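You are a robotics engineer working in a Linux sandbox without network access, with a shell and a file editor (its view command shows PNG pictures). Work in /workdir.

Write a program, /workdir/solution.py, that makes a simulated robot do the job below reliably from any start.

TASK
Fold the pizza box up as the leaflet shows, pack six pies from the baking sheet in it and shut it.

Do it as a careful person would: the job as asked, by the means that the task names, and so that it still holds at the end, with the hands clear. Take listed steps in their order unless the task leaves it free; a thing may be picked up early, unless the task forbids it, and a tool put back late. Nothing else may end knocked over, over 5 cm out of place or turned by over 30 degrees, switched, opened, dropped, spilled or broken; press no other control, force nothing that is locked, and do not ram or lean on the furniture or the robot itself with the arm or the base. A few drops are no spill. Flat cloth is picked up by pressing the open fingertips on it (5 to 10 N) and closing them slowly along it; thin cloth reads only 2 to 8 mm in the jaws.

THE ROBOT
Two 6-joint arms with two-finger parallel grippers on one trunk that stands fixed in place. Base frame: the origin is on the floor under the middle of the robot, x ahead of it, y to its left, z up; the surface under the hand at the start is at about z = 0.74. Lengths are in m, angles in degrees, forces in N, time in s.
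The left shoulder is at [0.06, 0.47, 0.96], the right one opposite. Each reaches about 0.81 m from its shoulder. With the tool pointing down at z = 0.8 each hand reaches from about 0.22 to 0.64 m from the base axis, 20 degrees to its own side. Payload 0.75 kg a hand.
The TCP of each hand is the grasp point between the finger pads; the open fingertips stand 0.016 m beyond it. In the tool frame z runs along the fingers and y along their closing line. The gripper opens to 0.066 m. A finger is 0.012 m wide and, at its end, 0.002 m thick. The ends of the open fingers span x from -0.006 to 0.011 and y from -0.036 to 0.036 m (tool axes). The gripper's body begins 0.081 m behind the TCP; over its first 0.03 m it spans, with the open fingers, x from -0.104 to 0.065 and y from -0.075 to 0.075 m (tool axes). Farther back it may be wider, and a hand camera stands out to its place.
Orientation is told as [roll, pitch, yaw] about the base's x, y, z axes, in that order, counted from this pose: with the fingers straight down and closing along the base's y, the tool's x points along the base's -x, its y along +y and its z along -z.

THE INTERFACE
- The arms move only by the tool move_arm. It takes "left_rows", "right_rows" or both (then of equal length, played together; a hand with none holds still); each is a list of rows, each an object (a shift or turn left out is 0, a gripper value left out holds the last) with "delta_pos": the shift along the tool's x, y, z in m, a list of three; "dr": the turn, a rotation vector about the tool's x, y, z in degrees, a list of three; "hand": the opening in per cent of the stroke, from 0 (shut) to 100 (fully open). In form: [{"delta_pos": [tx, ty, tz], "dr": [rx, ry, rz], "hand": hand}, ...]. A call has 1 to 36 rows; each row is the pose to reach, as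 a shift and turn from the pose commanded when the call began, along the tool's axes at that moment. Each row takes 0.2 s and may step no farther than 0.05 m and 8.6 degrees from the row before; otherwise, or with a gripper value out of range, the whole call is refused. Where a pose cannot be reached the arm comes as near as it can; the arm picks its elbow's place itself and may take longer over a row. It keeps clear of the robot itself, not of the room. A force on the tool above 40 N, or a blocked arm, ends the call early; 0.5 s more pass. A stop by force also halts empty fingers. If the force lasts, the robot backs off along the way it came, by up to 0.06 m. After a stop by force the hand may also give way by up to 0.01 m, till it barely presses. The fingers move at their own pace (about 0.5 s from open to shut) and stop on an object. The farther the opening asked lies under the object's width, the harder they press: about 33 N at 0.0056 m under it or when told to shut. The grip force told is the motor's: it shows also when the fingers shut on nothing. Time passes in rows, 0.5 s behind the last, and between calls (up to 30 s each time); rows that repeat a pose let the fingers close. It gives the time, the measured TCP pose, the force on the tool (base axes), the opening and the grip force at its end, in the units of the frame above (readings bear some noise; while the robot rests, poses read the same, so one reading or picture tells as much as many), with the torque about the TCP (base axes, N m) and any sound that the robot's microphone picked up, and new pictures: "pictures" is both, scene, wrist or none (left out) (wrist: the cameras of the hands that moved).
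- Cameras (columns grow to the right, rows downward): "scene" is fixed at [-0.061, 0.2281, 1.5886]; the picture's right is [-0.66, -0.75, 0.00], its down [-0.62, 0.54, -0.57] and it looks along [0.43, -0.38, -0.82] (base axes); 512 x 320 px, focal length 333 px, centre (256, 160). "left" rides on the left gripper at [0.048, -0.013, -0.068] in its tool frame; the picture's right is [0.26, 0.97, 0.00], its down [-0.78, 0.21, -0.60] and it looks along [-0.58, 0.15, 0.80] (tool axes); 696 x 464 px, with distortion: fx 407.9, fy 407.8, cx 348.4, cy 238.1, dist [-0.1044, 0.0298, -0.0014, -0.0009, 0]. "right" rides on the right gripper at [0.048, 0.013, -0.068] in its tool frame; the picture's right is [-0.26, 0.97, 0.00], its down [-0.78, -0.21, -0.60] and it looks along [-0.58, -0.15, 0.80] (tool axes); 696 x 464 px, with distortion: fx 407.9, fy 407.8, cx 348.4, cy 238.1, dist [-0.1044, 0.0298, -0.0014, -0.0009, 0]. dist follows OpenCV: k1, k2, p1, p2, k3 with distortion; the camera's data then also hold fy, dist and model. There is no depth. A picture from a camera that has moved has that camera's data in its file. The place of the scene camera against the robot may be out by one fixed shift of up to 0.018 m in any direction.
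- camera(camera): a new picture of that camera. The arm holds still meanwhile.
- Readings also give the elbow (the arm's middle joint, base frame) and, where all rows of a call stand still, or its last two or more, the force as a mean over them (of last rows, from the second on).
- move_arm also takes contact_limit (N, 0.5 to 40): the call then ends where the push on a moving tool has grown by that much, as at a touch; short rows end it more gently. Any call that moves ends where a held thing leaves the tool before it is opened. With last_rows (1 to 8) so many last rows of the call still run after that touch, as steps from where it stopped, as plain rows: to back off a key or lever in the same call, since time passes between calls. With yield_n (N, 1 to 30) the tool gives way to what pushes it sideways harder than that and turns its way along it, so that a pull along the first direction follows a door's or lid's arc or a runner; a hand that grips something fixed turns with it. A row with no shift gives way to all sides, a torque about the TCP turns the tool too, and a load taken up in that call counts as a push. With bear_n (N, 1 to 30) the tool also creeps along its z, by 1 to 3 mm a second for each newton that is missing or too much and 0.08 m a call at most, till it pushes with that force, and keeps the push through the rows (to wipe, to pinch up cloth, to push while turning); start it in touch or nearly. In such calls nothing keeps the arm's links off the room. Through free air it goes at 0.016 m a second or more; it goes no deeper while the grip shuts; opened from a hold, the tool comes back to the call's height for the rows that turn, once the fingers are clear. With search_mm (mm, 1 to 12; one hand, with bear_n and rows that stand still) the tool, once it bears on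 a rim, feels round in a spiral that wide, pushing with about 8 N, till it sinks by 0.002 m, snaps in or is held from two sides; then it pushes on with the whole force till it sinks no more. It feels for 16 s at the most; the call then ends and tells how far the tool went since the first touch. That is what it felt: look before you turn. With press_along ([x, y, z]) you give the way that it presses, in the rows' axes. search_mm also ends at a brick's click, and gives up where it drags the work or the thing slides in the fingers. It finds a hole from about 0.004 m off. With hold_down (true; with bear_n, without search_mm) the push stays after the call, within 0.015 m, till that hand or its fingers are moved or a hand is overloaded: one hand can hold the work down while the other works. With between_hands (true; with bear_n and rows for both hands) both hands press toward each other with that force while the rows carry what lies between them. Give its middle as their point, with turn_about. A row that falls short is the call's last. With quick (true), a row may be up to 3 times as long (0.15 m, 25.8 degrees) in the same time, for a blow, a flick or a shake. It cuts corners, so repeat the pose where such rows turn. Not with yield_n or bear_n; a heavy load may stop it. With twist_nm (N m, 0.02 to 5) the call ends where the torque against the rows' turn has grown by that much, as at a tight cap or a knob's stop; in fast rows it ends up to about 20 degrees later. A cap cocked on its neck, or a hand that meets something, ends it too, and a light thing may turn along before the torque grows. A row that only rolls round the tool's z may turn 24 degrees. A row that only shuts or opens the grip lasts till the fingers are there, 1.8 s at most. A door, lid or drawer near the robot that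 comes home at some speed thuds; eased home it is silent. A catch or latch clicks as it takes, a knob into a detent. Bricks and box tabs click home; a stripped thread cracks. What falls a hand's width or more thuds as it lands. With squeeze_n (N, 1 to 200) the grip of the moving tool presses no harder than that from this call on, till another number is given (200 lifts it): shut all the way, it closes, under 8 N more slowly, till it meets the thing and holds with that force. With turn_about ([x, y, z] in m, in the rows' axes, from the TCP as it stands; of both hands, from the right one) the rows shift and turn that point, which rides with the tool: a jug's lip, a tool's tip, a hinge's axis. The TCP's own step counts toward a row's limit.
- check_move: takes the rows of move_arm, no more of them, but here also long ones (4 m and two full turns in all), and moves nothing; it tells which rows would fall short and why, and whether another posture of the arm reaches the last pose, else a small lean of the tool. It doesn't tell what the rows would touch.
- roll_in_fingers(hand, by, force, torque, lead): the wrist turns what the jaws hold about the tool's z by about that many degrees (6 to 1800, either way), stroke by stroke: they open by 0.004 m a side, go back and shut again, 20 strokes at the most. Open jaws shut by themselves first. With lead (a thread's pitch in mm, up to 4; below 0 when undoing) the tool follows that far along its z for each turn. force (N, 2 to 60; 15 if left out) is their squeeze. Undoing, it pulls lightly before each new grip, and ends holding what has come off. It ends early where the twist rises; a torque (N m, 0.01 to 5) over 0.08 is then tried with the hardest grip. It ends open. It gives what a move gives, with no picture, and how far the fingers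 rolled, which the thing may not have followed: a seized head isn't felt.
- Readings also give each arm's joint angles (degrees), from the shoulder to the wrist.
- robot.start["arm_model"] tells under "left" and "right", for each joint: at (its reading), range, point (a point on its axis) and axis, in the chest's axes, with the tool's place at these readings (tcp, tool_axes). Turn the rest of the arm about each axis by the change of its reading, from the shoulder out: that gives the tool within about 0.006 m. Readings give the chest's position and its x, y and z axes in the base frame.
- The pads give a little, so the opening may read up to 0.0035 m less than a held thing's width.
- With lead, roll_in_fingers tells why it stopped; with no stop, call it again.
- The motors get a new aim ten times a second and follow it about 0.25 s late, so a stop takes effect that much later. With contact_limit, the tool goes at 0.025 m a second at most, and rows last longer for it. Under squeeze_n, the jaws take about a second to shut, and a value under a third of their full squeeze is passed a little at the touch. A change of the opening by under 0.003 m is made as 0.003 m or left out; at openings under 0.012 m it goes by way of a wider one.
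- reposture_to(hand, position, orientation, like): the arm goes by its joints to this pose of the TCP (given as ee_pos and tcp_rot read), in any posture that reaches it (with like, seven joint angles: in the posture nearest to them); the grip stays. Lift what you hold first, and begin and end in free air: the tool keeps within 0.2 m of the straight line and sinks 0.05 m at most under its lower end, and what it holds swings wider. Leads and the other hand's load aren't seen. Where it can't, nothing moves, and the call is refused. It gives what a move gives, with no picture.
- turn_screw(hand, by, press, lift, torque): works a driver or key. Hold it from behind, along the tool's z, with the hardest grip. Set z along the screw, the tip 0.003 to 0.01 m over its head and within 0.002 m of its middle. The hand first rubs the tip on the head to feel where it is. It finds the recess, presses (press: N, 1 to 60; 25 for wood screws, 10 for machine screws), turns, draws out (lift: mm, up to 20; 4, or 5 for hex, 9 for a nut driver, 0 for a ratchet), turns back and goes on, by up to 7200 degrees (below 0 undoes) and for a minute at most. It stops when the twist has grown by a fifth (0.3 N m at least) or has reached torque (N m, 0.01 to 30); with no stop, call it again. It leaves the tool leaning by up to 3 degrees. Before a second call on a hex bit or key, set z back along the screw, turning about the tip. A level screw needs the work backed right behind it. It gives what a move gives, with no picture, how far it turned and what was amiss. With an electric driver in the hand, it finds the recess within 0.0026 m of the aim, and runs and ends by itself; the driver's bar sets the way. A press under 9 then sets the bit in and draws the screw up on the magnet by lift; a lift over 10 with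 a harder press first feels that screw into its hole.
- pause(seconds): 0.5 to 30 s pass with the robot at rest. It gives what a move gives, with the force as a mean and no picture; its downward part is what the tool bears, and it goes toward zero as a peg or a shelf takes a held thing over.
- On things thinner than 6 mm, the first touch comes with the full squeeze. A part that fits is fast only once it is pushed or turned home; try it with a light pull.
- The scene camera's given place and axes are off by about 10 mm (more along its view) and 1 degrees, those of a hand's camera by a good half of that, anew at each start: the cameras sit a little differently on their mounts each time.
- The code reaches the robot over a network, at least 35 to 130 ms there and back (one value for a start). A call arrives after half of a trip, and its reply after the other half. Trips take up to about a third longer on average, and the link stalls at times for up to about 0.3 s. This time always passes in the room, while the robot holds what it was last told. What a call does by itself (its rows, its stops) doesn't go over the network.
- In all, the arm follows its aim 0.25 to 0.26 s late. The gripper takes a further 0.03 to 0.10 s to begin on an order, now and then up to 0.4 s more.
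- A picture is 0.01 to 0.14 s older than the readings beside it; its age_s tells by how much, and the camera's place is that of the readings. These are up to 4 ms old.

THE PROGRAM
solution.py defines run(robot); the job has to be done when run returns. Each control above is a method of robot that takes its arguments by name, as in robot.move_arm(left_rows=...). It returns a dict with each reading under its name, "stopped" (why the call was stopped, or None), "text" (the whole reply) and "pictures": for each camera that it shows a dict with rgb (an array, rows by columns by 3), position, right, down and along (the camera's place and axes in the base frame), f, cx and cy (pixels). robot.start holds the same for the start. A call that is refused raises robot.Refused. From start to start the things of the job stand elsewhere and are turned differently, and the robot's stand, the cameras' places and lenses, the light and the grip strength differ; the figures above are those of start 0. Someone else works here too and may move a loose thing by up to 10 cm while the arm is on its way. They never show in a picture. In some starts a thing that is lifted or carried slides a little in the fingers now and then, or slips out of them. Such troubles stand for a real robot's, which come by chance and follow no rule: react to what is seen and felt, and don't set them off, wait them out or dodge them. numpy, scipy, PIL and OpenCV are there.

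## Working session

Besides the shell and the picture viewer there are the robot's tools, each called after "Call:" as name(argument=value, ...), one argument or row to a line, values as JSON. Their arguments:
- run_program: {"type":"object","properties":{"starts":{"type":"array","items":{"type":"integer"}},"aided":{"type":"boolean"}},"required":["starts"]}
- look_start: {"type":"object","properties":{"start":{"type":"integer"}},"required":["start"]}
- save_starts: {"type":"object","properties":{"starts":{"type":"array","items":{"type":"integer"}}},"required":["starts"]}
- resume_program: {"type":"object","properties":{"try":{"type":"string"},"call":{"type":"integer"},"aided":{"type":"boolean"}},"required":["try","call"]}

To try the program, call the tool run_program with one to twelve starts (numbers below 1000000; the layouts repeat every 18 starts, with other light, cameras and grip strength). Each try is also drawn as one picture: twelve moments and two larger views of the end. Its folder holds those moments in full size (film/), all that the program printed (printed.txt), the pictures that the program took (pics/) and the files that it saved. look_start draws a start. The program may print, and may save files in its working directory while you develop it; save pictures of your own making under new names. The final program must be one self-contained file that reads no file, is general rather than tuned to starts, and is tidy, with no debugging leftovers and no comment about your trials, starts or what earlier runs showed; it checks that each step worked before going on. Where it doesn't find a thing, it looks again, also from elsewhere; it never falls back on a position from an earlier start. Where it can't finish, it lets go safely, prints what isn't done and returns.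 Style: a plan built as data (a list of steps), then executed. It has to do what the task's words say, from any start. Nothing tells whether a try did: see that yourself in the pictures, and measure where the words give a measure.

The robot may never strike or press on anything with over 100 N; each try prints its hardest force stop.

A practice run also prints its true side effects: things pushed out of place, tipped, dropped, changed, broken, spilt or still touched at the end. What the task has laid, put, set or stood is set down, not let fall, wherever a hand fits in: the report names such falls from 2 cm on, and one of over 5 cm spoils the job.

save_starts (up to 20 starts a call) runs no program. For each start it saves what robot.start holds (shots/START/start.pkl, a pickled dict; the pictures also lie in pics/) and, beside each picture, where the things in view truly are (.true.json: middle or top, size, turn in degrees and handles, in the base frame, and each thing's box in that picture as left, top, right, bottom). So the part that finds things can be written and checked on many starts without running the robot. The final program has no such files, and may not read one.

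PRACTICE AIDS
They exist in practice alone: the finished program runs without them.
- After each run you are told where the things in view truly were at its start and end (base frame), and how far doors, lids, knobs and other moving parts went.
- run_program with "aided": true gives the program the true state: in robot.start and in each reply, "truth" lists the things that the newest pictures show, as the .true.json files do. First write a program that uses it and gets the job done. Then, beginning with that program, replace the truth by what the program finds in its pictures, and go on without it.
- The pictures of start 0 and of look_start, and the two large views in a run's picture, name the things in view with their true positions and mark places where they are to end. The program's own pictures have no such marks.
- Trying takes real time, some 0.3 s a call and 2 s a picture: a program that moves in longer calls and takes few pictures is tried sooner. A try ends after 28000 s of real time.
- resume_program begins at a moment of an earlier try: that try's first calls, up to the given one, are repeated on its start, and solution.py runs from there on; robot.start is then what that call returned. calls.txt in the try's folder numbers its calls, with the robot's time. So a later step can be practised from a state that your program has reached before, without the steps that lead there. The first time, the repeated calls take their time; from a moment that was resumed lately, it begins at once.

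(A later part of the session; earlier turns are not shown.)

```bash
cd /workdir; cat src/a_arm.py src/c_cal.py
```

```text
"""Fold a pizza box as its leaflet shows, pack six pies in it and shut it."""
from contextlib import suppress

import cv2
import numpy as np
from scipy.ndimage import gaussian_filter1d, map_coordinates, minimum_filter1d
from scipy.optimize import least_squares
from scipy.spatial.transform import Rotation as Rot

# ------------------------------------------------------------------ geometry
# Lengths are in mm, angles in degrees, forces in N; poses are 4 x 4 matrices.

X, Y, Z = np.eye(3)
inv, norm = np.linalg.inv, np.linalg.norm


def rot(axis, degrees):
    t = np.radians(degrees)
    k = np.array([[0, -axis[2], axis[1]], [axis[2], 0, -axis[0]], [-axis[1], axis[0], 0]])
    return np.eye(3) + np.sin(t) * k + (1 - np.cos(t)) * k @ k


def pose(rotation=None, place=(0, 0, 0)):
    T = np.eye(4)
    T[:3, 3] = place
    if rotation is not None:
        T[:3, :3] = rotation
    return T


def shift(x=0., y=0., z=0.):
    return pose(place=(x, y, z))


def turn(axis, degrees):
    return pose(rot(axis, degrees))


def about(point, axis, degrees):
    return shift(*point) @ turn(axis, degrees) @ shift(*-point)


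def ramp(count):
    return np.arange(1, count + 1) / count


def rotvec(rotation):
    return Rot.from_matrix(rotation[:3, :3]).as_rotvec(degrees=True)


def twist(v):
    return pose(Rot.from_rotvec(v[:3], degrees=True).as_matrix(), v[3:])


def carry(T, points):
    return np.asarray(points, float) @ T[:3, :3].T + T[:3, 3]


def between(A, B, t):
    turned = Rot.from_rotvec(t * rotvec(A[:3, :3].T @ B[:3, :3]), degrees=True).as_matrix()
    return pose(A[:3, :3] @ turned, A[:3, 3] + t * (B[:3, 3] - A[:3, 3]))


def apart(A, B):
    return norm(A[:3, 3] - B[:3, 3]), norm(rotvec(A[:3, :3].T @ B[:3, :3]))


def yaw_of(T):
    return np.degrees(np.arctan2(T[1, 0], T[0, 0]))


def wrap(degrees):
    return (degrees + 180) % 360 - 180


def unit(v):
    return v / np.maximum(norm(v, axis=-1, keepdims=True), 1e-9)


class Trouble(Exception):
    """A step did not come out as it should."""


# ------------------------------------------------------------------ the arms

DOWN = pose(np.diag([-1., 1, -1]))      # fingers down, closing along y, camera looking along +x
TIP = shift(3.5, 0, 16)                 # the point between the fingertips, in the tool frame
STROKE = 66.
STILL = (np.eye(4), None)               # a step that moves neither hand nor fingers
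JOINTS = [0, 1, 3, 4, 5, 6]
STIFFNESS = np.array([2.5, 4.6, 3.8, .9, 1.4, .2])      # N m per degree


def hand_at(x, y, z, yaw=0., pitch=0., roll=0.):
    return shift(x, y, z) @ turn(Z, yaw) @ turn(Y, pitch) @ turn(X, roll) @ DOWN


def row(motion, width):
    hand = {} if width is None else {'hand': float(np.clip(100 * width / STROKE, 0, 100))}
    return {'delta_pos': (motion[:3, 3] / 1000).tolist(), 'dr': rotvec(motion).tolist(), **hand}


def drive(courses, **options):
    """Play the courses of one or both arms. False if the robot stopped on the way."""
    count, robot = max(map(len, courses.values())), next(iter(courses)).robot
    for first in range(0, count, 36):
        parts = {arm: (course + course[-1:] * count)[first:min(first + 36, count)] for arm, course in courses.items()}
        reply = robot.move_arm(**{arm.side + '_rows': arm.rows(part) for arm, part in parts.items()}, **options)
        for arm, part in parts.items():
            arm.read(reply)
            arm.command = part[-1][0]
            if reply['stopped'] or arm.short:
                arm.command, arm.aim = arm.q.copy(), arm.q.copy()
        if reply['stopped'] or arm.short:
            return False
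    return True


class Arm:
    """One arm. Poses are those of the point between its fingertips."""

    def __init__(self, robot, side):
        self.robot, self.side = robot, side
        model, chest = robot.start['arm_model'][side], np.array([0, 0, 960.])
        self.axes = unit(np.array(model['axis'], float)[JOINTS])
        self.points = np.array(model['point'])[JOINTS] * 1000 + chest
        self.at = np.array(model['at'])[JOINTS]
        self.range = np.array(model['range'])[JOINTS]
        tool = Rot.from_matrix(np.array(model['tool_axes']).T).as_matrix()
        self.tip = pose(tool, np.array(model['tcp']) * 1000 + chest) @ TIP
        self.offsets = np.zeros(6)      # true joint angles less their readings
        self.clicks = 0                 # how many have been heard
        self.read(robot.start)
        shot = robot.start['pictures'][side]
        lens = Rot.from_matrix(np.c_[shot['right'], shot['down'], shot['along']]).as_matrix()
        self.mount = inv(self.pose) @ pose(lens, np.array(shot['position']) * 1000)     # camera on the hand
        self.white = np.ones(3)         # how this camera sees grey
        self.command, self.aim = self.q.copy(), self.q.copy()
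        self.sense, self.bias, self.lead = np.zeros(6), np.zeros(6), np.zeros(6)
        self.band = np.array([.16, .7, .4, .12, .25, .14])      # dead band of each joint
        self.doubt = np.array([np.diag([.09, (.3 * b) ** 2]) for b in self.band])

    def forward(self, q, jacobian=False):
        R, t, points, axes = np.eye(3), np.zeros(3), [], []
        for axis, point, angle in zip(self.axes, self.points, q - self.at):
            points.append(R @ point + t)
            axes.append(R @ axis)
            r = rot(axis, angle)
            t, R = t + R @ (point - r @ point), R @ r
        T = pose(R, t) @ self.tip
        if not jacobian:
            return T
        return T, np.r_[np.cross(axes, T[:3, 3] - np.array(points)).T / 1000, np.array(axes).T]

    def inverse(self, T, q):
        for _ in range(40):
            U, J = self.forward(q, True)
            error = np.r_[(T[:3, 3] - U[:3, 3]) / 1000, np.radians(rotvec(T[:3, :3] @ U[:3, :3].T))]
            if abs(error).max() < 1e-5:
                break
            step = np.degrees(np.linalg.solve(J.T @ J + 1e-5 * np.eye(6), J.T @ error))
            q = q + step * min(1, 20 / abs(step).max())
        return q

    def posture(self, T):
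        """The elbow-up joint angles for a pose, or None where it is out of reach."""
        mirror = 1 if self.side == 'right' else -1
        waist = np.degrees(np.arctan2(*(T[:2, 3] - self.points[0, :2])[::-1]))
        q = self.inverse(T, np.array([mirror * waist, 20, 90, 0, 70, mirror * wrap(waist - yaw_of(T @ DOWN))]))
        read = q - self.offsets
        free = (read > self.range[:, 0] + 3).all() and (read < self.range[:, 1] - 3).all() and q[2] > 24
        return q if free and apart(self.forward(q), T)[0] < .5 else None

    def read(self, reply):
        side = self.side
        tool = Rot.from_euler('xyz', reply[side + '_tcp_rot'], degrees=True).as_matrix() @ DOWN[:3, :3]
        T = pose(tool, np.array(reply[side + '_ee_pos']) * 1000) @ TIP
        self.q = self.inverse(T, np.array(reply[side + '_joint angles'])[JOINTS])
        self.width, self.grip = reply[side + '_gripper_width'] * 1000, reply[side + '_grip_force']
        self.force, self.reply = np.array(reply[side + '_force']), reply
        self.short = 'out of reach' in reply.get('text', '')
        self.clicks += sum(line.count('click') for line in reply.get('text', '').split('\n') if line.startswith('heard'))
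        if reply.get('stopped'):
            self.lead = np.zeros(6)

    @property
    def pose(self):
        return self.forward(self.q + self.offsets)

    @property
    def goal(self):
        return self.forward(self.aim + self.offsets)

    def rows(self, commands):
        """Joint commands, each with an opening, as the rows of a call."""
        back = TIP @ inv(self.forward(self.command))
        return [row(back @ self.forward(q) @ inv(TIP), width) for q, width in commands]

    def course(self, stops, step=25., angle=6.):
        """Commands through stops (pose, opening, force that the fingertips exert) that allow for give and friction."""
        A, before, commands = self.goal, self.command, []
        for T, width, force in stops:
            far, turned = apart(A, T)
            for t in ramp(int(max(far / step, turned / angle)) + 1):
                q = self.inverse(between(A, T, t), self.aim + self.offsets) - self.offsets
                self.sense = np.clip(self.sense + (q - self.aim) / .06, -1, 1)
                self.aim = q
                give = 0 if force is None else self.forward(q, True)[1][:len(force)].T @ force / STIFFNESS
                command = q + self.bias + self.band * self.sense + give
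                far, turned = apart(self.forward(before) @ inv(TIP), self.forward(command) @ inv(TIP))
                commands += [(before + (command - before) * k, width) for k in ramp(int(max(far / 45, turned / 8)) + 1)]
                before = command
            A = T
        return commands

    def follow(self, stops, step=25., angle=6., **options):
        return drive({self: self.course(stops, step, angle)}, **options)

    def travel(self, poses, width=None, **options):
        """Go through poses in free air, and learn the joints' lag from where the arm comes to rest."""
        self.aim, start = self.q.copy(), self.q.copy()
        if not self.follow([(T, width, None) for T in poses], **options):
            return False
        for j in range(6):
            far = min(abs(self.aim[j] - start[j]), 20)
            self.doubt[j] += np.diag([.0009 + .0006 * far, .0002 * far * self.band[j]])
            if abs(self.sense[j]) == 1:
                h = np.array([1, self.sense[j]])
                gain = self.doubt[j] @ h / (h @ self.doubt[j] @ h + (.06 + .005 * far) ** 2)
                change = gain * np.clip(self.aim[j] - self.q[j], -1.5, 1.5)
                self.bias[j] = np.clip(self.bias[j] + change[0], -1.5, 1.5)
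                self.band[j] = np.clip(self.band[j] + change[1], .05, 1.3)
                self.doubt[j] -= np.outer(gain, h @ self.doubt[j])
        return True

    def settle(self, T, width=None, within=2., **options):
        for _ in range(5):
            if not self.travel([T], width, **options):
                return False
            far, turned = apart(self.pose, T)
            if far < within and turned < within * .4:
                break
        return True

    def swing(self, T):
        """Go by the joints to a pose in free air; this also makes the commanded pose known exactly."""
        q = self.posture(T)
        if q is None:
            raise Trouble('a pose is out of reach')
        q = q - self.offsets
        T = self.forward(q) @ inv(TIP)
        angles = Rot.from_matrix((T @ DOWN)[:3, :3]).as_euler('xyz', degrees=True)
        for _ in range(3):
            self.read(self.robot.reposture_to(hand=self.side, position=(T[:3, 3] / 1000).tolist(),
                                              orientation=angles.tolist(), like=np.insert(q, 2, 0).tolist()))
            if not self.reply['stopped']:
                self.command, self.aim, self.sense, self.lead = q, self.q.copy(), np.zeros(6), np.zeros(6)
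                return
        raise Trouble('the arm is blocked')

    def nudge(self, steps, **options):
        """Play steps (motion in the room, opening) from wherever the arm is told to be, also in contact."""
        tool = self.pose @ inv(TIP)
        rows = [row(inv(tool) @ motion @ tool, width) for motion, width in steps]
        self.read(self.robot.move_arm(**{self.side + '_rows': rows}, **options))
        return not self.reply['stopped']

    def leading(self, load, steps, axes):
        """Add to steps what the soft joints need for the fingertips to exert that load without straying."""
        J = self.forward(self.q, True)[1]
        lead = J @ (J[:3].T @ load / STIFFNESS) * np.r_[[1000 * np.radians(1)] * 3, 1, 1, 1]
        change, self.lead, tips = (lead - self.lead) * axes, lead, self.pose[:3, 3]
        parts = np.minimum(np.arange(1, len(steps) + 1) / 3, 1)[:, None] * np.roll(change, 3)
        return [(shift(*tips) @ twist(part) @ shift(*-tips) @ motion, width) for part, (motion, width) in zip(parts, steps)]

    def bear(self, force, steps, side=np.zeros(3), **options):
        """Play steps while the hand keeps pressing down, and sideways with that force."""
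        return self.nudge(self.leading(side - force * Z, steps, [1, 1, 0, 1, 1, 1]), bear_n=force, hold_down=True,
                          press_along=(-self.pose[2, :3]).tolist(), **options)

    def press(self, force, side=np.zeros(3)):
        """Come to bear with that force in stages, as the arm overshoots where it is stiff."""
        for stage in np.linspace(5, force, int(force / 6) + 1):
            self.bear(stage, [STILL] * 4, side * stage / force)

    def pivot(self, force, sign, axis, degrees, width=None):
        """Keep one fingertip pressed on its spot while the hand turns about it and the jaws go to a width."""
        goal = rot(axis, degrees) @ self.pose[:3, :3]
        for _ in range(3):
            degrees = rotvec(goal @ self.pose[:3, :3].T) @ axis
            tip, way, change = self.finger(sign), -sign * self.pose[:3, 1], 0 if width is None else width - self.width
            share = .5 + .2 * abs(way[2]) * -np.sign(change)     # a leaning hand must not lift the fingertip
            steps = [(about(tip, axis, degrees * t) @ shift(*way * change * share * t), width and self.width + change * t)
                     for t in ramp(int(max(abs(degrees) / 3.5, abs(change) / 3.2)) + 1)]
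            if self.bear(force, steps + steps[-1:], squeeze_n=200):
                return
            self.bear(.6 * force, [STILL] * 3)

    def ease(self, steps):
        """Stop pressing in the course of these steps."""
        self.nudge(self.leading(np.zeros(3), steps, 1), squeeze_n=200)

    def rise(self, height, width=None, **options):
        count = int(height / 22) + 1
        self.nudge([(shift(z=height * (i + 1) / count), width) for i in range(count)], **options)

    def finger(self, sign):
        """Where the tip of one finger is."""
        return carry(self.pose, [0, sign * self.width / 2, 0])

    def shoot(self, width=STROKE):
        self.nudge([(shift(), width)], pictures='wrist', squeeze_n=200)
        return self.reply['pictures'][self.side]


# ------------------------------------------------------------------ calibration

PARK = {'left': hand_at(300, 330, 980), 'right': hand_at(300, -620, 980)}
SURVEY = {'right': [(320, -330, 1050, 90, 30, -20), (280, -545, 970, 100, -10, -30), (360, -585, 950, 105, -10, -20),
                    (370, -150, 1020, -20, 30, 5), (340, -130, 1010, -20, -10, -20), (300, -130, 975, -85, 15, 25),
                    (315, -130, 940, -90, -5, 20)],
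          'left': [(345, 20, 1000, -125, 20, 25), (335, 150, 905, -95, -10, 25), (275, -45, 960, -95, 5, 30),
                   (395, 140, 935, -75, 0, -35), (340, 85, 905, -50, -30, -35), (355, 50, 1060, 0, 30, -35)]}
LOOSE = dict(x=25, y=25, z=12, roll=2.5, pitch=2.5, yaw=4)


def finger_lines(width):
    """Points on the edges that outline the fingers for their camera, and a second point along each edge."""
    points = [(start + (end - start) * t, start + (end - start) * (t + .01))
              for low, high in zip(finger_corners(width, 0), finger_corners(width, 26))
              for start, end, ts in ((low[0], high[0], np.linspace(.08, 1, 10)), (low[3], high[3], np.linspace(.08, .7, 8)),
                                     (low[0], low[2], np.linspace(.2, 1, 6)))
              for t in ts]
    return np.array(points).transpose(1, 0, 2)


def finger_misses(view, mount, pixels, normals):
    return ((view.pixels(carry(inv(mount), finger_lines(view.width)[0])) - pixels) * normals).sum(1)


def find_fingers(views):
    """Set the camera's mount by the fingers' outline, and give that outline: pixels and normals."""
    view, arm = views[0], views[0].arm
    grey = np.mean([v.grey for v in views], 0)
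    points, ahead = finger_lines(view.width)
    inside = np.repeat([[-3.5, s * (view.width / 2 + 3), -12] for s in (1, -1)], len(points) // 2, 0)

    def outline(mount):
        pixels, further, inner = (view.pixels(carry(inv(mount), p)) for p in (points, ahead, inside))
        normals = unit(further - pixels)[:, ::-1] * [1, -1]
        return pixels, normals * np.sign(((pixels - inner) * normals).sum(1))[:, None]

    grid = np.stack(np.meshgrid(np.arange(-16., 17), np.arange(-16., 17), np.arange(-21, 22, 1.5)), -1).reshape(-1, 3)
    pixels, normals = view.pixels(carry(inv(arm.mount), points) - grid[:, None]), outline(arm.mount)[1]
    soft = np.log(cv2.GaussianBlur(grey, (0, 0), 2) + 20)
    contrast = np.minimum(sample(soft, pixels + 4 * normals, 0) - sample(soft, pixels - 4 * normals, 0), .6)
    given, change = arm.mount, np.r_[0, 0, 0, grid[contrast.mean(1).argmax()]]
    for reach in (12, 6, 3):
        pixels, normals = outline(given @ twist(change))
        steps = np.arange(-reach - 3, reach + 3.1, .25)
        profile = sample(cv2.GaussianBlur(grey, (0, 0), .7), pixels[:, None] + steps[:, None] * normals[:, None]) + 30
        rise = gaussian_filter1d(profile, 4, axis=1, order=1) / gaussian_filter1d(profile, 16, axis=1) ** .5
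        pixels = pixels + steps[12 + rise[:, 12:-12].argmax(1), None] * normals
        change = least_squares(lambda c: np.r_[finger_misses(view, given @ twist(c), pixels, normals),
                                               c / [1, 1, 1, 15, 15, 15]], change, loss='soft_l1').x
    arm.mount = given @ twist(change)
    return pixels, normals


def calibrate(series):
    """Find the joints' offsets and the cameras' mounts from pictures of the flat blank. Gives the blank, or None."""
    arms, sights = [views[0].arm for views in series], []
    outlines = [find_fingers(views) for views in series]
    box = flat_box(380, -280, 0)
    grid = np.arange(-160, 161, 32), np.arange(-224, 225, 32), np.arange(-40, 41, 8)
    for view in sum(series, []):
        view.locate()
        starts = search(view, box, box['x'] + grid[0], box['y'] + grid[1], box['yaw'] + grid[2])
        rough = max((climb([view], start, LOOSE) for start in starts), key=view.overlap)
        seen, share, doubt = fit([view], rough, rough, LOOSE)
        if share > .55:
            lever = np.eye(6)
            lever[:3, 3:] = np.cross(np.eye(3), box_pose(seen)[:3, 3] - carry(view.pose, 250 * Z)).T * np.radians(1)
            doubt = doubt + lever @ np.diag([1.2] * 3 + [.25] * 3) ** 2 @ lever.T
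            sights.append((view, box_pose(seen), inv(np.linalg.cholesky(doubt))))
            box = flat_box(seen['x'], seen['y'], seen['yaw'])
            grid = np.arange(-48, 49, 24), np.arange(-48, 49, 24), np.arange(-8, 9, 8)

    def unpack(values):
        return ({arm: (values[12 * i:12 * i + 6], arm.mount @ twist(values[12 * i + 6:12 * i + 12]))
                 for i, arm in enumerate(arms)}, flat_box(*values[-4:]))

    def misses(values):
        settings, blank = unpack(values)
        for view, seen, weight in sights:
            offsets, mount = settings[view.arm]
            due = view.pose @ inv(view.arm.forward(view.q + offsets) @ mount) @ box_pose(blank)
            yield weight @ np.r_[due[:3, 3] - seen[:3, 3], rotvec(due @ inv(seen))]

    def residuals(values):
        settings = unpack(values)[0]
        fingers = [finger_misses(views[0], settings[views[0].arm][1], *outline) / 2
                   for views, outline in zip(series, outlines)]
        prior = values[:-4] / np.tile([3] * 6 + [.6] * 3 + [3] * 3, len(arms))
        return np.concatenate([*misses(values), *fingers, prior, [(values[-1] - 740) / 8]])

    values = least_squares(residuals, np.r_[np.zeros(12 * len(arms)), box['x'], box['y'], box['yaw'], 740],
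                           loss='soft_l1', f_scale=1.5).x
    good = [sight[0].arm for sight, miss in zip(sights, misses(values)) if norm(miss) < 6]
    print('calibration', np.array([norm(miss) for miss in misses(values)]), values)     # DEV
    if any(good.count(views[0].arm) < len(views) - 2 for views in series):
        return None
    settings, box = unpack(values)
    for arm in arms:
        arm.offsets, arm.mount = settings[arm]
    return box
```

```bash
cd /workdir; cat src/b_box.py
```

```text
# ------------------------------------------------------------------ the box
# Box frame: on the table under the middle of the base, x to the far side, y to the front.

def mirrored(half):
    return half + [(-x, y) for x, y in half[::-1]]


def box_panels():
    """name: (parent, way outward, distance of the crease, outline in the flat blank)"""
    panels = {
        'base': (None, Y, 0, mirrored([(101.6, 106.6), (101.6, -106.6)])),
        'front': ('base', Y, 106.6, mirrored([(102, 157.7), (102, 106.6)])),
        'top': ('front', Y, 157.7, mirrored([(98, 164.6), (98, 157.7)])),
        'lip': ('top', Y, 164.6, mirrored([(95, 212), (98, 164.6)])),
        'back': ('base', -Y, 106.6, mirrored([(102, -106.6), (102, -157.3)])),
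        'lid': ('back', -Y, 157.3, mirrored([(97, -157.3), (97, -360.2)])),
        'flap': ('lid', -Y, 360.2, mirrored([(92, -360.2), (81, -402.5)]))}
    side = [(101.6, 103.3), (152.5, 103.3), (152.5, -103.3), (101.6, -103.3)]
    ear = [(104.5, 161), (141.5, 161), (150.8, 141), (150.8, 103.3), (104.5, 103.3)]
    wing = [(97, -164), (115, -174), (129, -190), (140.5, -211), (140.5, -337.5), (97, -352.5)]
    for name, s in (('far', 1), ('near', -1)):
        panels[name + ' side'] = ('base', s * X, 101.6, np.array(side) * [s, 1])
        panels[name + ' front ear'] = (name + ' side', Y, 103.3, np.array(ear) * [s, 1])
        panels[name + ' back ear'] = (name + ' side', -Y, 103.3, np.array(ear) * [s, -1])
        panels[name + ' wing'] = ('lid', s * X, 97, np.array(wing) * [s, 1])
    return panels


class Panel:
    """A stiff piece of the card, with points along its cut edges and along its crease."""

    def __init__(self, parent, out, at, outline):
        self.parent, self.out, self.at, self.axis = parent, out, at, np.cross(out, Z)
        corners = np.c_[outline, np.zeros(len(outline))]
        self.corners, self.length = corners, (corners @ out).max() - at
        ends = np.roll(corners, -1, 0)
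        self.normals = unit(np.cross(ends - corners, Z))
        self.normals *= np.sign(((corners - corners.mean(0)) * self.normals).sum(1))[:, None]
        crease = (corners @ self.axis)[abs(corners @ out - at) < .1] if parent else [0]
        self.middle = out * at + self.axis * np.mean(crease)
        spots = np.arange(min(crease) + 8, max(crease) - 7, 11)[:, None] * self.axis + out * at
        self.marks = spots + 1.5 * Z if self.length > 10 else []
        rim = [(a + (b - a) * t, n) for a, b, n in zip(corners, ends, self.normals)
               for t in np.linspace(0, 1, int(norm(b - a) / 7) + 1)[1:-1]]
        self.rim, self.outward = np.array(rim).transpose(1, 0, 2)

    def holds(self, points, margin=0.):
        return ((points @ self.normals.T - (self.corners * self.normals).sum(1)) < margin).all(-1)


PANELS = {name: Panel(*data) for name, data in box_panels().items()}
PANELS['base'].marks = np.array([(s * x, 99.8, .5) for s in (1, -1) for x in range(43, 70, 6)])     # the slots
RIM, BACKED, MARK, FOLD = range(4)      # a cut edge against the room, one against card, a dark line, an inner corner
PLACE = ['x', 'y', 'z', 'roll', 'pitch', 'yaw']
for _name, _panel in PANELS.items():
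    _joined = np.any([other.holds(_panel.rim + .5 * _panel.outward) for other in PANELS.values()], 0)
    _panel.rim, _panel.outward = _panel.rim[~_joined], _panel.outward[~_joined]


def flat_box(x, y, yaw, z=740.):
    return dict(dict.fromkeys(PLACE + list(PANELS)[1:], 0.), x=x, y=y, z=z, yaw=yaw)


def box_pose(box):
    return pose(rot(Z, box['yaw']) @ rot(Y, box['pitch']) @ rot(X, box['roll']), (box['x'], box['y'], box['z']))


def frames(box):
    """For each panel the map from the flat blank (z from the card's middle) to the room."""
    result = {'base': box_pose(box) @ shift(z=1.5)}
    for name, panel in PANELS.items():
        if panel.parent:
            R, point = rot(panel.axis, box[name]), panel.out * panel.at
            result[name] = result[panel.parent] @ pose(R, point - R @ point)
    return result


# ------------------------------------------------------------------ seeing

PIE_RADIUS, PIE_TOP = 24.5, 23.     # the top's height is counted from the table


def sample(image, pixels, order=1, outside=0.):
    return map_coordinates(image, [pixels[..., 1], pixels[..., 0]], order=order, cval=outside)


def finger_corners(width, height):
    """Corners of the two fingers, so far above their tips, in the hand's frame."""
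    xs, ys = (-5 - .338 * height, 4.9 + .208 * height), (.09 * height, 1.9 + .426 * height)
    return np.array([[(x, s * (width / 2 + y), -height) for x in xs for y in ys] for s in (1, -1)])


def clipped(polygon, near=25.):
    """What lies in front of the camera of a polygon in its frame."""
    if polygon[:, 2].min() > near:
        return polygon
    result = []
    for a, b in zip(polygon, np.roll(polygon, -1, 0)):
        if a[2] > near:
            result.append(a)
        if (a[2] > near) != (b[2] > near):
            result.append(a + (b - a) * (near - a[2]) / (b[2] - a[2]))
    return np.array(result)


class View:
    """A hand camera's picture without distortion, sorted into card, pie, background and hidden."""

    def __init__(self, arm, shot):
        self.arm, self.q, self.width = arm, arm.q.copy(), arm.width
        self.K = np.array([[shot['f'], 0, shot['cx']], [0, shot.get('fy', shot['f']), shot['cy']], [0, 0, 1.]])
        rgb = cv2.undistort(shot['rgb'], self.K, np.array(shot.get('dist', np.zeros(5)), float))
        self.rgb = rgb.astype(np.float32)
        self.grey = self.rgb.mean(2)
        soft = cv2.GaussianBlur(self.rgb, (0, 0), 1.)
        bright = soft.max(2)
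        grain = cv2.blur(abs(self.grey - cv2.GaussianBlur(self.grey, (0, 0), 3)), (15, 15))
        table = ((grain > .03 * (cv2.blur(self.grey, (15, 15)) + 30)) & (bright > 60)
                 & (soft[..., 0] - soft[..., 2] < .2 * (soft[..., 0] + soft[..., 2] + 20)))
        if table.mean() > .08:
            arm.white = np.median(soft[table], 0) / np.median(soft[table], 0).mean()
        R, G, B = np.moveaxis(soft / arm.white, 2, 0).astype(np.float32)
        self.brown = np.minimum(G - B, .75 * (R - B))
        self.tint = tint = self.brown / (G + B + 20)
        self.pie = cv2.morphologyEx(((tint > .3) & (R > G)).astype(np.uint8), cv2.MORPH_OPEN, np.ones((5, 5)))
        self.card = (tint > .085) & (R > G) & (bright > 35)
        level = np.median(bright[self.card]) if self.card.sum() > 100 else 150
        dark = ((bright < .42 * level) & (tint < .085)).astype(np.uint8)
        self.fingers = np.zeros_like(dark)
        for finger in np.concatenate([finger_corners(self.width, h) for h in (0, 55)], 1):
            outline = cv2.convexHull(self.pixels(carry(inv(arm.mount), finger)).astype(np.int32))
            cv2.fillConvexPoly(self.fingers, outline, 1)
        self.hidden = cv2.dilate(cv2.morphologyEx(dark, cv2.MORPH_OPEN, np.ones((15, 15))) | self.pie | self.fingers, np.ones((9, 9)))
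        votes = np.where(self.hidden, 0, np.where(self.card, 1., -1.)).astype(np.float32)
        self.votes = cv2.resize(votes, None, fx=.25, fy=.25, interpolation=cv2.INTER_AREA)
        self.locate()

    def locate(self):
        self.pose = self.arm.forward(self.q + self.arm.offsets) @ self.arm.mount
        self.back = inv(self.pose)

    def pixels(self, points):
        return (points / np.maximum(points[..., 2:], 1)) @ self.K[:2].T

    def project(self, points):
        return self.pixels(carry(self.back, points))

    def pies(self, height):
        """The middles of the pies whose tops lie at that height, the clearest first."""
        spots = np.stack(np.meshgrid(np.arange(120., 760), np.arange(-620., 480), [height]), -1)[:, :, 0]
        glossy = cv2.dilate(self.pie, np.ones((41, 41))) & (self.rgb[..., 0] > .85 * cv2.dilate(self.rgb[..., 0] * self.pie, np.ones((41, 41))))
        votes = np.clip((self.tint - np.where(glossy, .17, .27)) / .05, -1, 1) * (cv2.dilate(self.fingers, np.ones((5, 5))) == 0)
        votes = sample(votes, self.project(spots)) * (norm(spots - self.pose[:3, 3], axis=-1) < 3 * (self.pose[2, 3] - height))
        radius = np.hypot(*np.mgrid[-31:32, -31:32])
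        kernel = np.clip(PIE_RADIUS - radius, -1, 1) * (radius < 31)
        score, found = cv2.filter2D(votes, -1, kernel / abs(kernel).sum()), []
        while score.max() > .55:
            found.append(spots.reshape(-1, 3)[score.argmax(), :2])
            score[norm(spots[..., :2] - found[-1], axis=-1) < 40] = 0
        return found

    def overlap(self, box):
        """How well the box's silhouette covers the card in the picture: 1 at best."""
        mask = np.zeros(self.votes.shape, np.uint8)
        for name, F in frames(box).items():
            polygon = clipped(carry(self.back @ F, PANELS[name].corners))
            if len(polygon):
                cv2.fillConvexPoly(mask, np.round(self.pixels(polygon) * 4 - 6).astype(np.int32), 1, shift=4)
        return self.votes[mask > 0].sum() / (self.votes.clip(0).sum() + 1)

    def edges(self, box):
        """The box's lines in view: their panels, points in the blank, pixels, normals and kinds."""
        F, eye, parts = frames(box), self.pose[:3, 3], []
        for name, panel in PANELS.items():
            spot = carry(inv(F[name]), eye)
            face = np.sign(spot[2]) * np.where(((spot - panel.rim) * panel.outward).sum(1, keepdims=True) > 0, -1.5, 1.5)
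            parts.append((name, panel.rim + face * Z, panel.outward, panel.outward * 3 + 2 * face * Z, RIM))
            if spot[2] > 0 and len(panel.marks):
                across = np.tile(panel.out, (len(panel.marks), 1))
                if name == 'base' or abs(box[name]) < 20 and name != 'lip':
                    parts.append((name, panel.marks, across, across, MARK))
                elif 20 <= box[name] < 110 and spot[2] > 50 and carry(inv(F[panel.parent]), eye)[2] > 50:
                    parts.append((name, panel.marks + (across + .7 * Z) * box[name] / 65, across, across, FOLD))
        names, kinds = (np.concatenate([[part[k]] * len(part[1]) for part in parts]) for k in (0, 4))
        flat = np.vstack([part[1] for part in parts])
        points = np.vstack([carry(F[part[0]], part[1]) for part in parts])
        ways = np.vstack([np.cross(part[2], Z) @ F[part[0]][:3, :3].T for part in parts])
        across = unit(np.cross(ways, points - eye))
        across *= np.sign((np.vstack([part[3] @ F[part[0]][:3, :3].T for part in parts]) * across).sum(1))[:, None]
        seen = carry(self.back, points)[:, 2] > 40
        for name, panel in PANELS.items():
            start, end = carry(inv(F[name]), eye), carry(inv(F[name]), points + 2.5 * across)
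            t = start[2] / np.where(start[2] == end[:, 2], 1e-9, start[2] - end[:, 2])
            hit = (t > 0) & panel.holds(start + (end - start) * t[:, None], 1.) & (names != name)
            seen &= ~(hit & (t < 1))
            kinds[hit & (kinds == RIM)] = BACKED
        pixels = self.project(points)
        normals = unit(self.project(points + ways) - pixels)[:, ::-1] * [1, -1]
        normals *= np.sign(((self.project(points + across) - pixels) * normals).sum(1, keepdims=True))
        seen &= sample(self.hidden, pixels, 0, 1) == 0
        return names[seen], flat[seen], pixels[seen], normals[seen], kinds[seen]

    def matches(self, box, reach):
        """Pair the box's lines with lines in the picture within so many pixels of them."""
        names, flat, pixels, normals, kinds = self.edges(box)
        steps = np.arange(-reach - 4, reach + 4.1, .5)
        spots = (pixels[:, None, None] + steps[:, None, None] * normals[:, None, None]
                 + np.arange(-3, 4, 2)[:, None] * (normals[:, ::-1] * [1, -1])[:, None, None])
        free = sample(self.hidden, spots[:, :, 1], 0, 1) == 0
        brown, grey = sample(self.brown, spots).mean(2), np.log(sample(self.grey, spots).mean(2) + 10)
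        fall = -gaussian_filter1d(brown, 2.5, axis=1, order=1) / (brown.max(1, keepdims=True, initial=0) + 8)
        ridge = gaussian_filter1d(grey, 4, axis=1, order=2)
        step = abs(gaussian_filter1d(grey, 3, axis=1, order=1))
        signal = np.select([kinds[:, None] == kind for kind in (RIM, MARK, FOLD)], [fall / .03, ridge / .0012, step / .012])
        signal = np.where(minimum_filter1d(free, 13, axis=1), signal, 0)
        rows, best = np.arange(len(pixels)), signal[:, 7:-7].argmax(1) + 7
        before, peak, after = (signal[rows, best + k] for k in (-1, 0, 1))
        sought = (kinds != BACKED) & free[:, len(steps) // 2 - 8:len(steps) // 2 + 9].all(1)
        found = sought & (peak > 1) & (peak >= before) & (peak >= after) & (np.minimum(before, after) > 0)
        off = steps[best] + .25 * (before - after) / np.minimum(before + after - 2 * peak, -1e-9)
        return names[found], flat[found], (pixels + off[:, None] * normals)[found], normals[found], sought.sum()


def climb(views, box, spread, fine=.06):
    """Shift and bend the box, within about spread, till its silhouette covers the card best."""
    def score(b):
        return sum(view.overlap(b) for view in views) - 2e-4 * sum(((b[k] - box[k]) / s) ** 2 for k, s in spread.items())
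    best, top, step = box, score(box), 1.
    while step > fine:
        before = top
        for key, size in spread.items():
            for sign in (1, -1):
                trial = dict(best, **{key: best[key] + sign * step * size})
                value = score(trial)
                if value > top:
                    best, top = trial, value
                    break
        step *= 1 if top > before + 1e-4 else .5
    return best


def fit(views, box, prior, spread, reaches=(12, 6, 3, 3)):
    """Lay the box's edges on those in the pictures. Gives the box, the share that fits and the covariance."""
    keys, sizes = list(spread), np.array(list(spread.values()))
    middle = np.array([prior[k] for k in keys])
    for reach in reaches:
        pairs = [view.matches(box, reach) for view in views]

        def misses(values):
            F, result = frames(dict(box, **dict(zip(keys, values)))), []
            for view, (names, flat, pixels, normals, _) in zip(views, pairs):
                points = flat.copy()
                for name in set(names):
                    points[names == name] = carry(F[name], flat[names == name])
                result.append(((view.project(points) - pixels) * normals).sum(1))
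            return np.concatenate(result)

        def residuals(values):
            scale = max(reach / 4, .8)
            far = misses(values) / scale
            return np.r_[np.sign(far) * np.sqrt(np.log1p(far ** 2)) * .7, (values - middle) / sizes]

        result = least_squares(residuals, [box[k] for k in keys], x_scale=sizes, max_nfev=12)
        box = dict(box, **dict(zip(keys, result.x)))
    share = (abs(misses(result.x)) < 1.8).sum() / (sum(pair[4] for pair in pairs) + 5)
    return box, share, inv(result.jac.T @ result.jac)


def search(view, box, xs, ys, yaws):
    """The places on a grid where the box covers the card best."""
    trials = [dict(box, x=x, y=y, yaw=yaw) for x in xs for y in ys for yaw in yaws]
    return sorted(trials, key=view.overlap)[:-4:-1]
```

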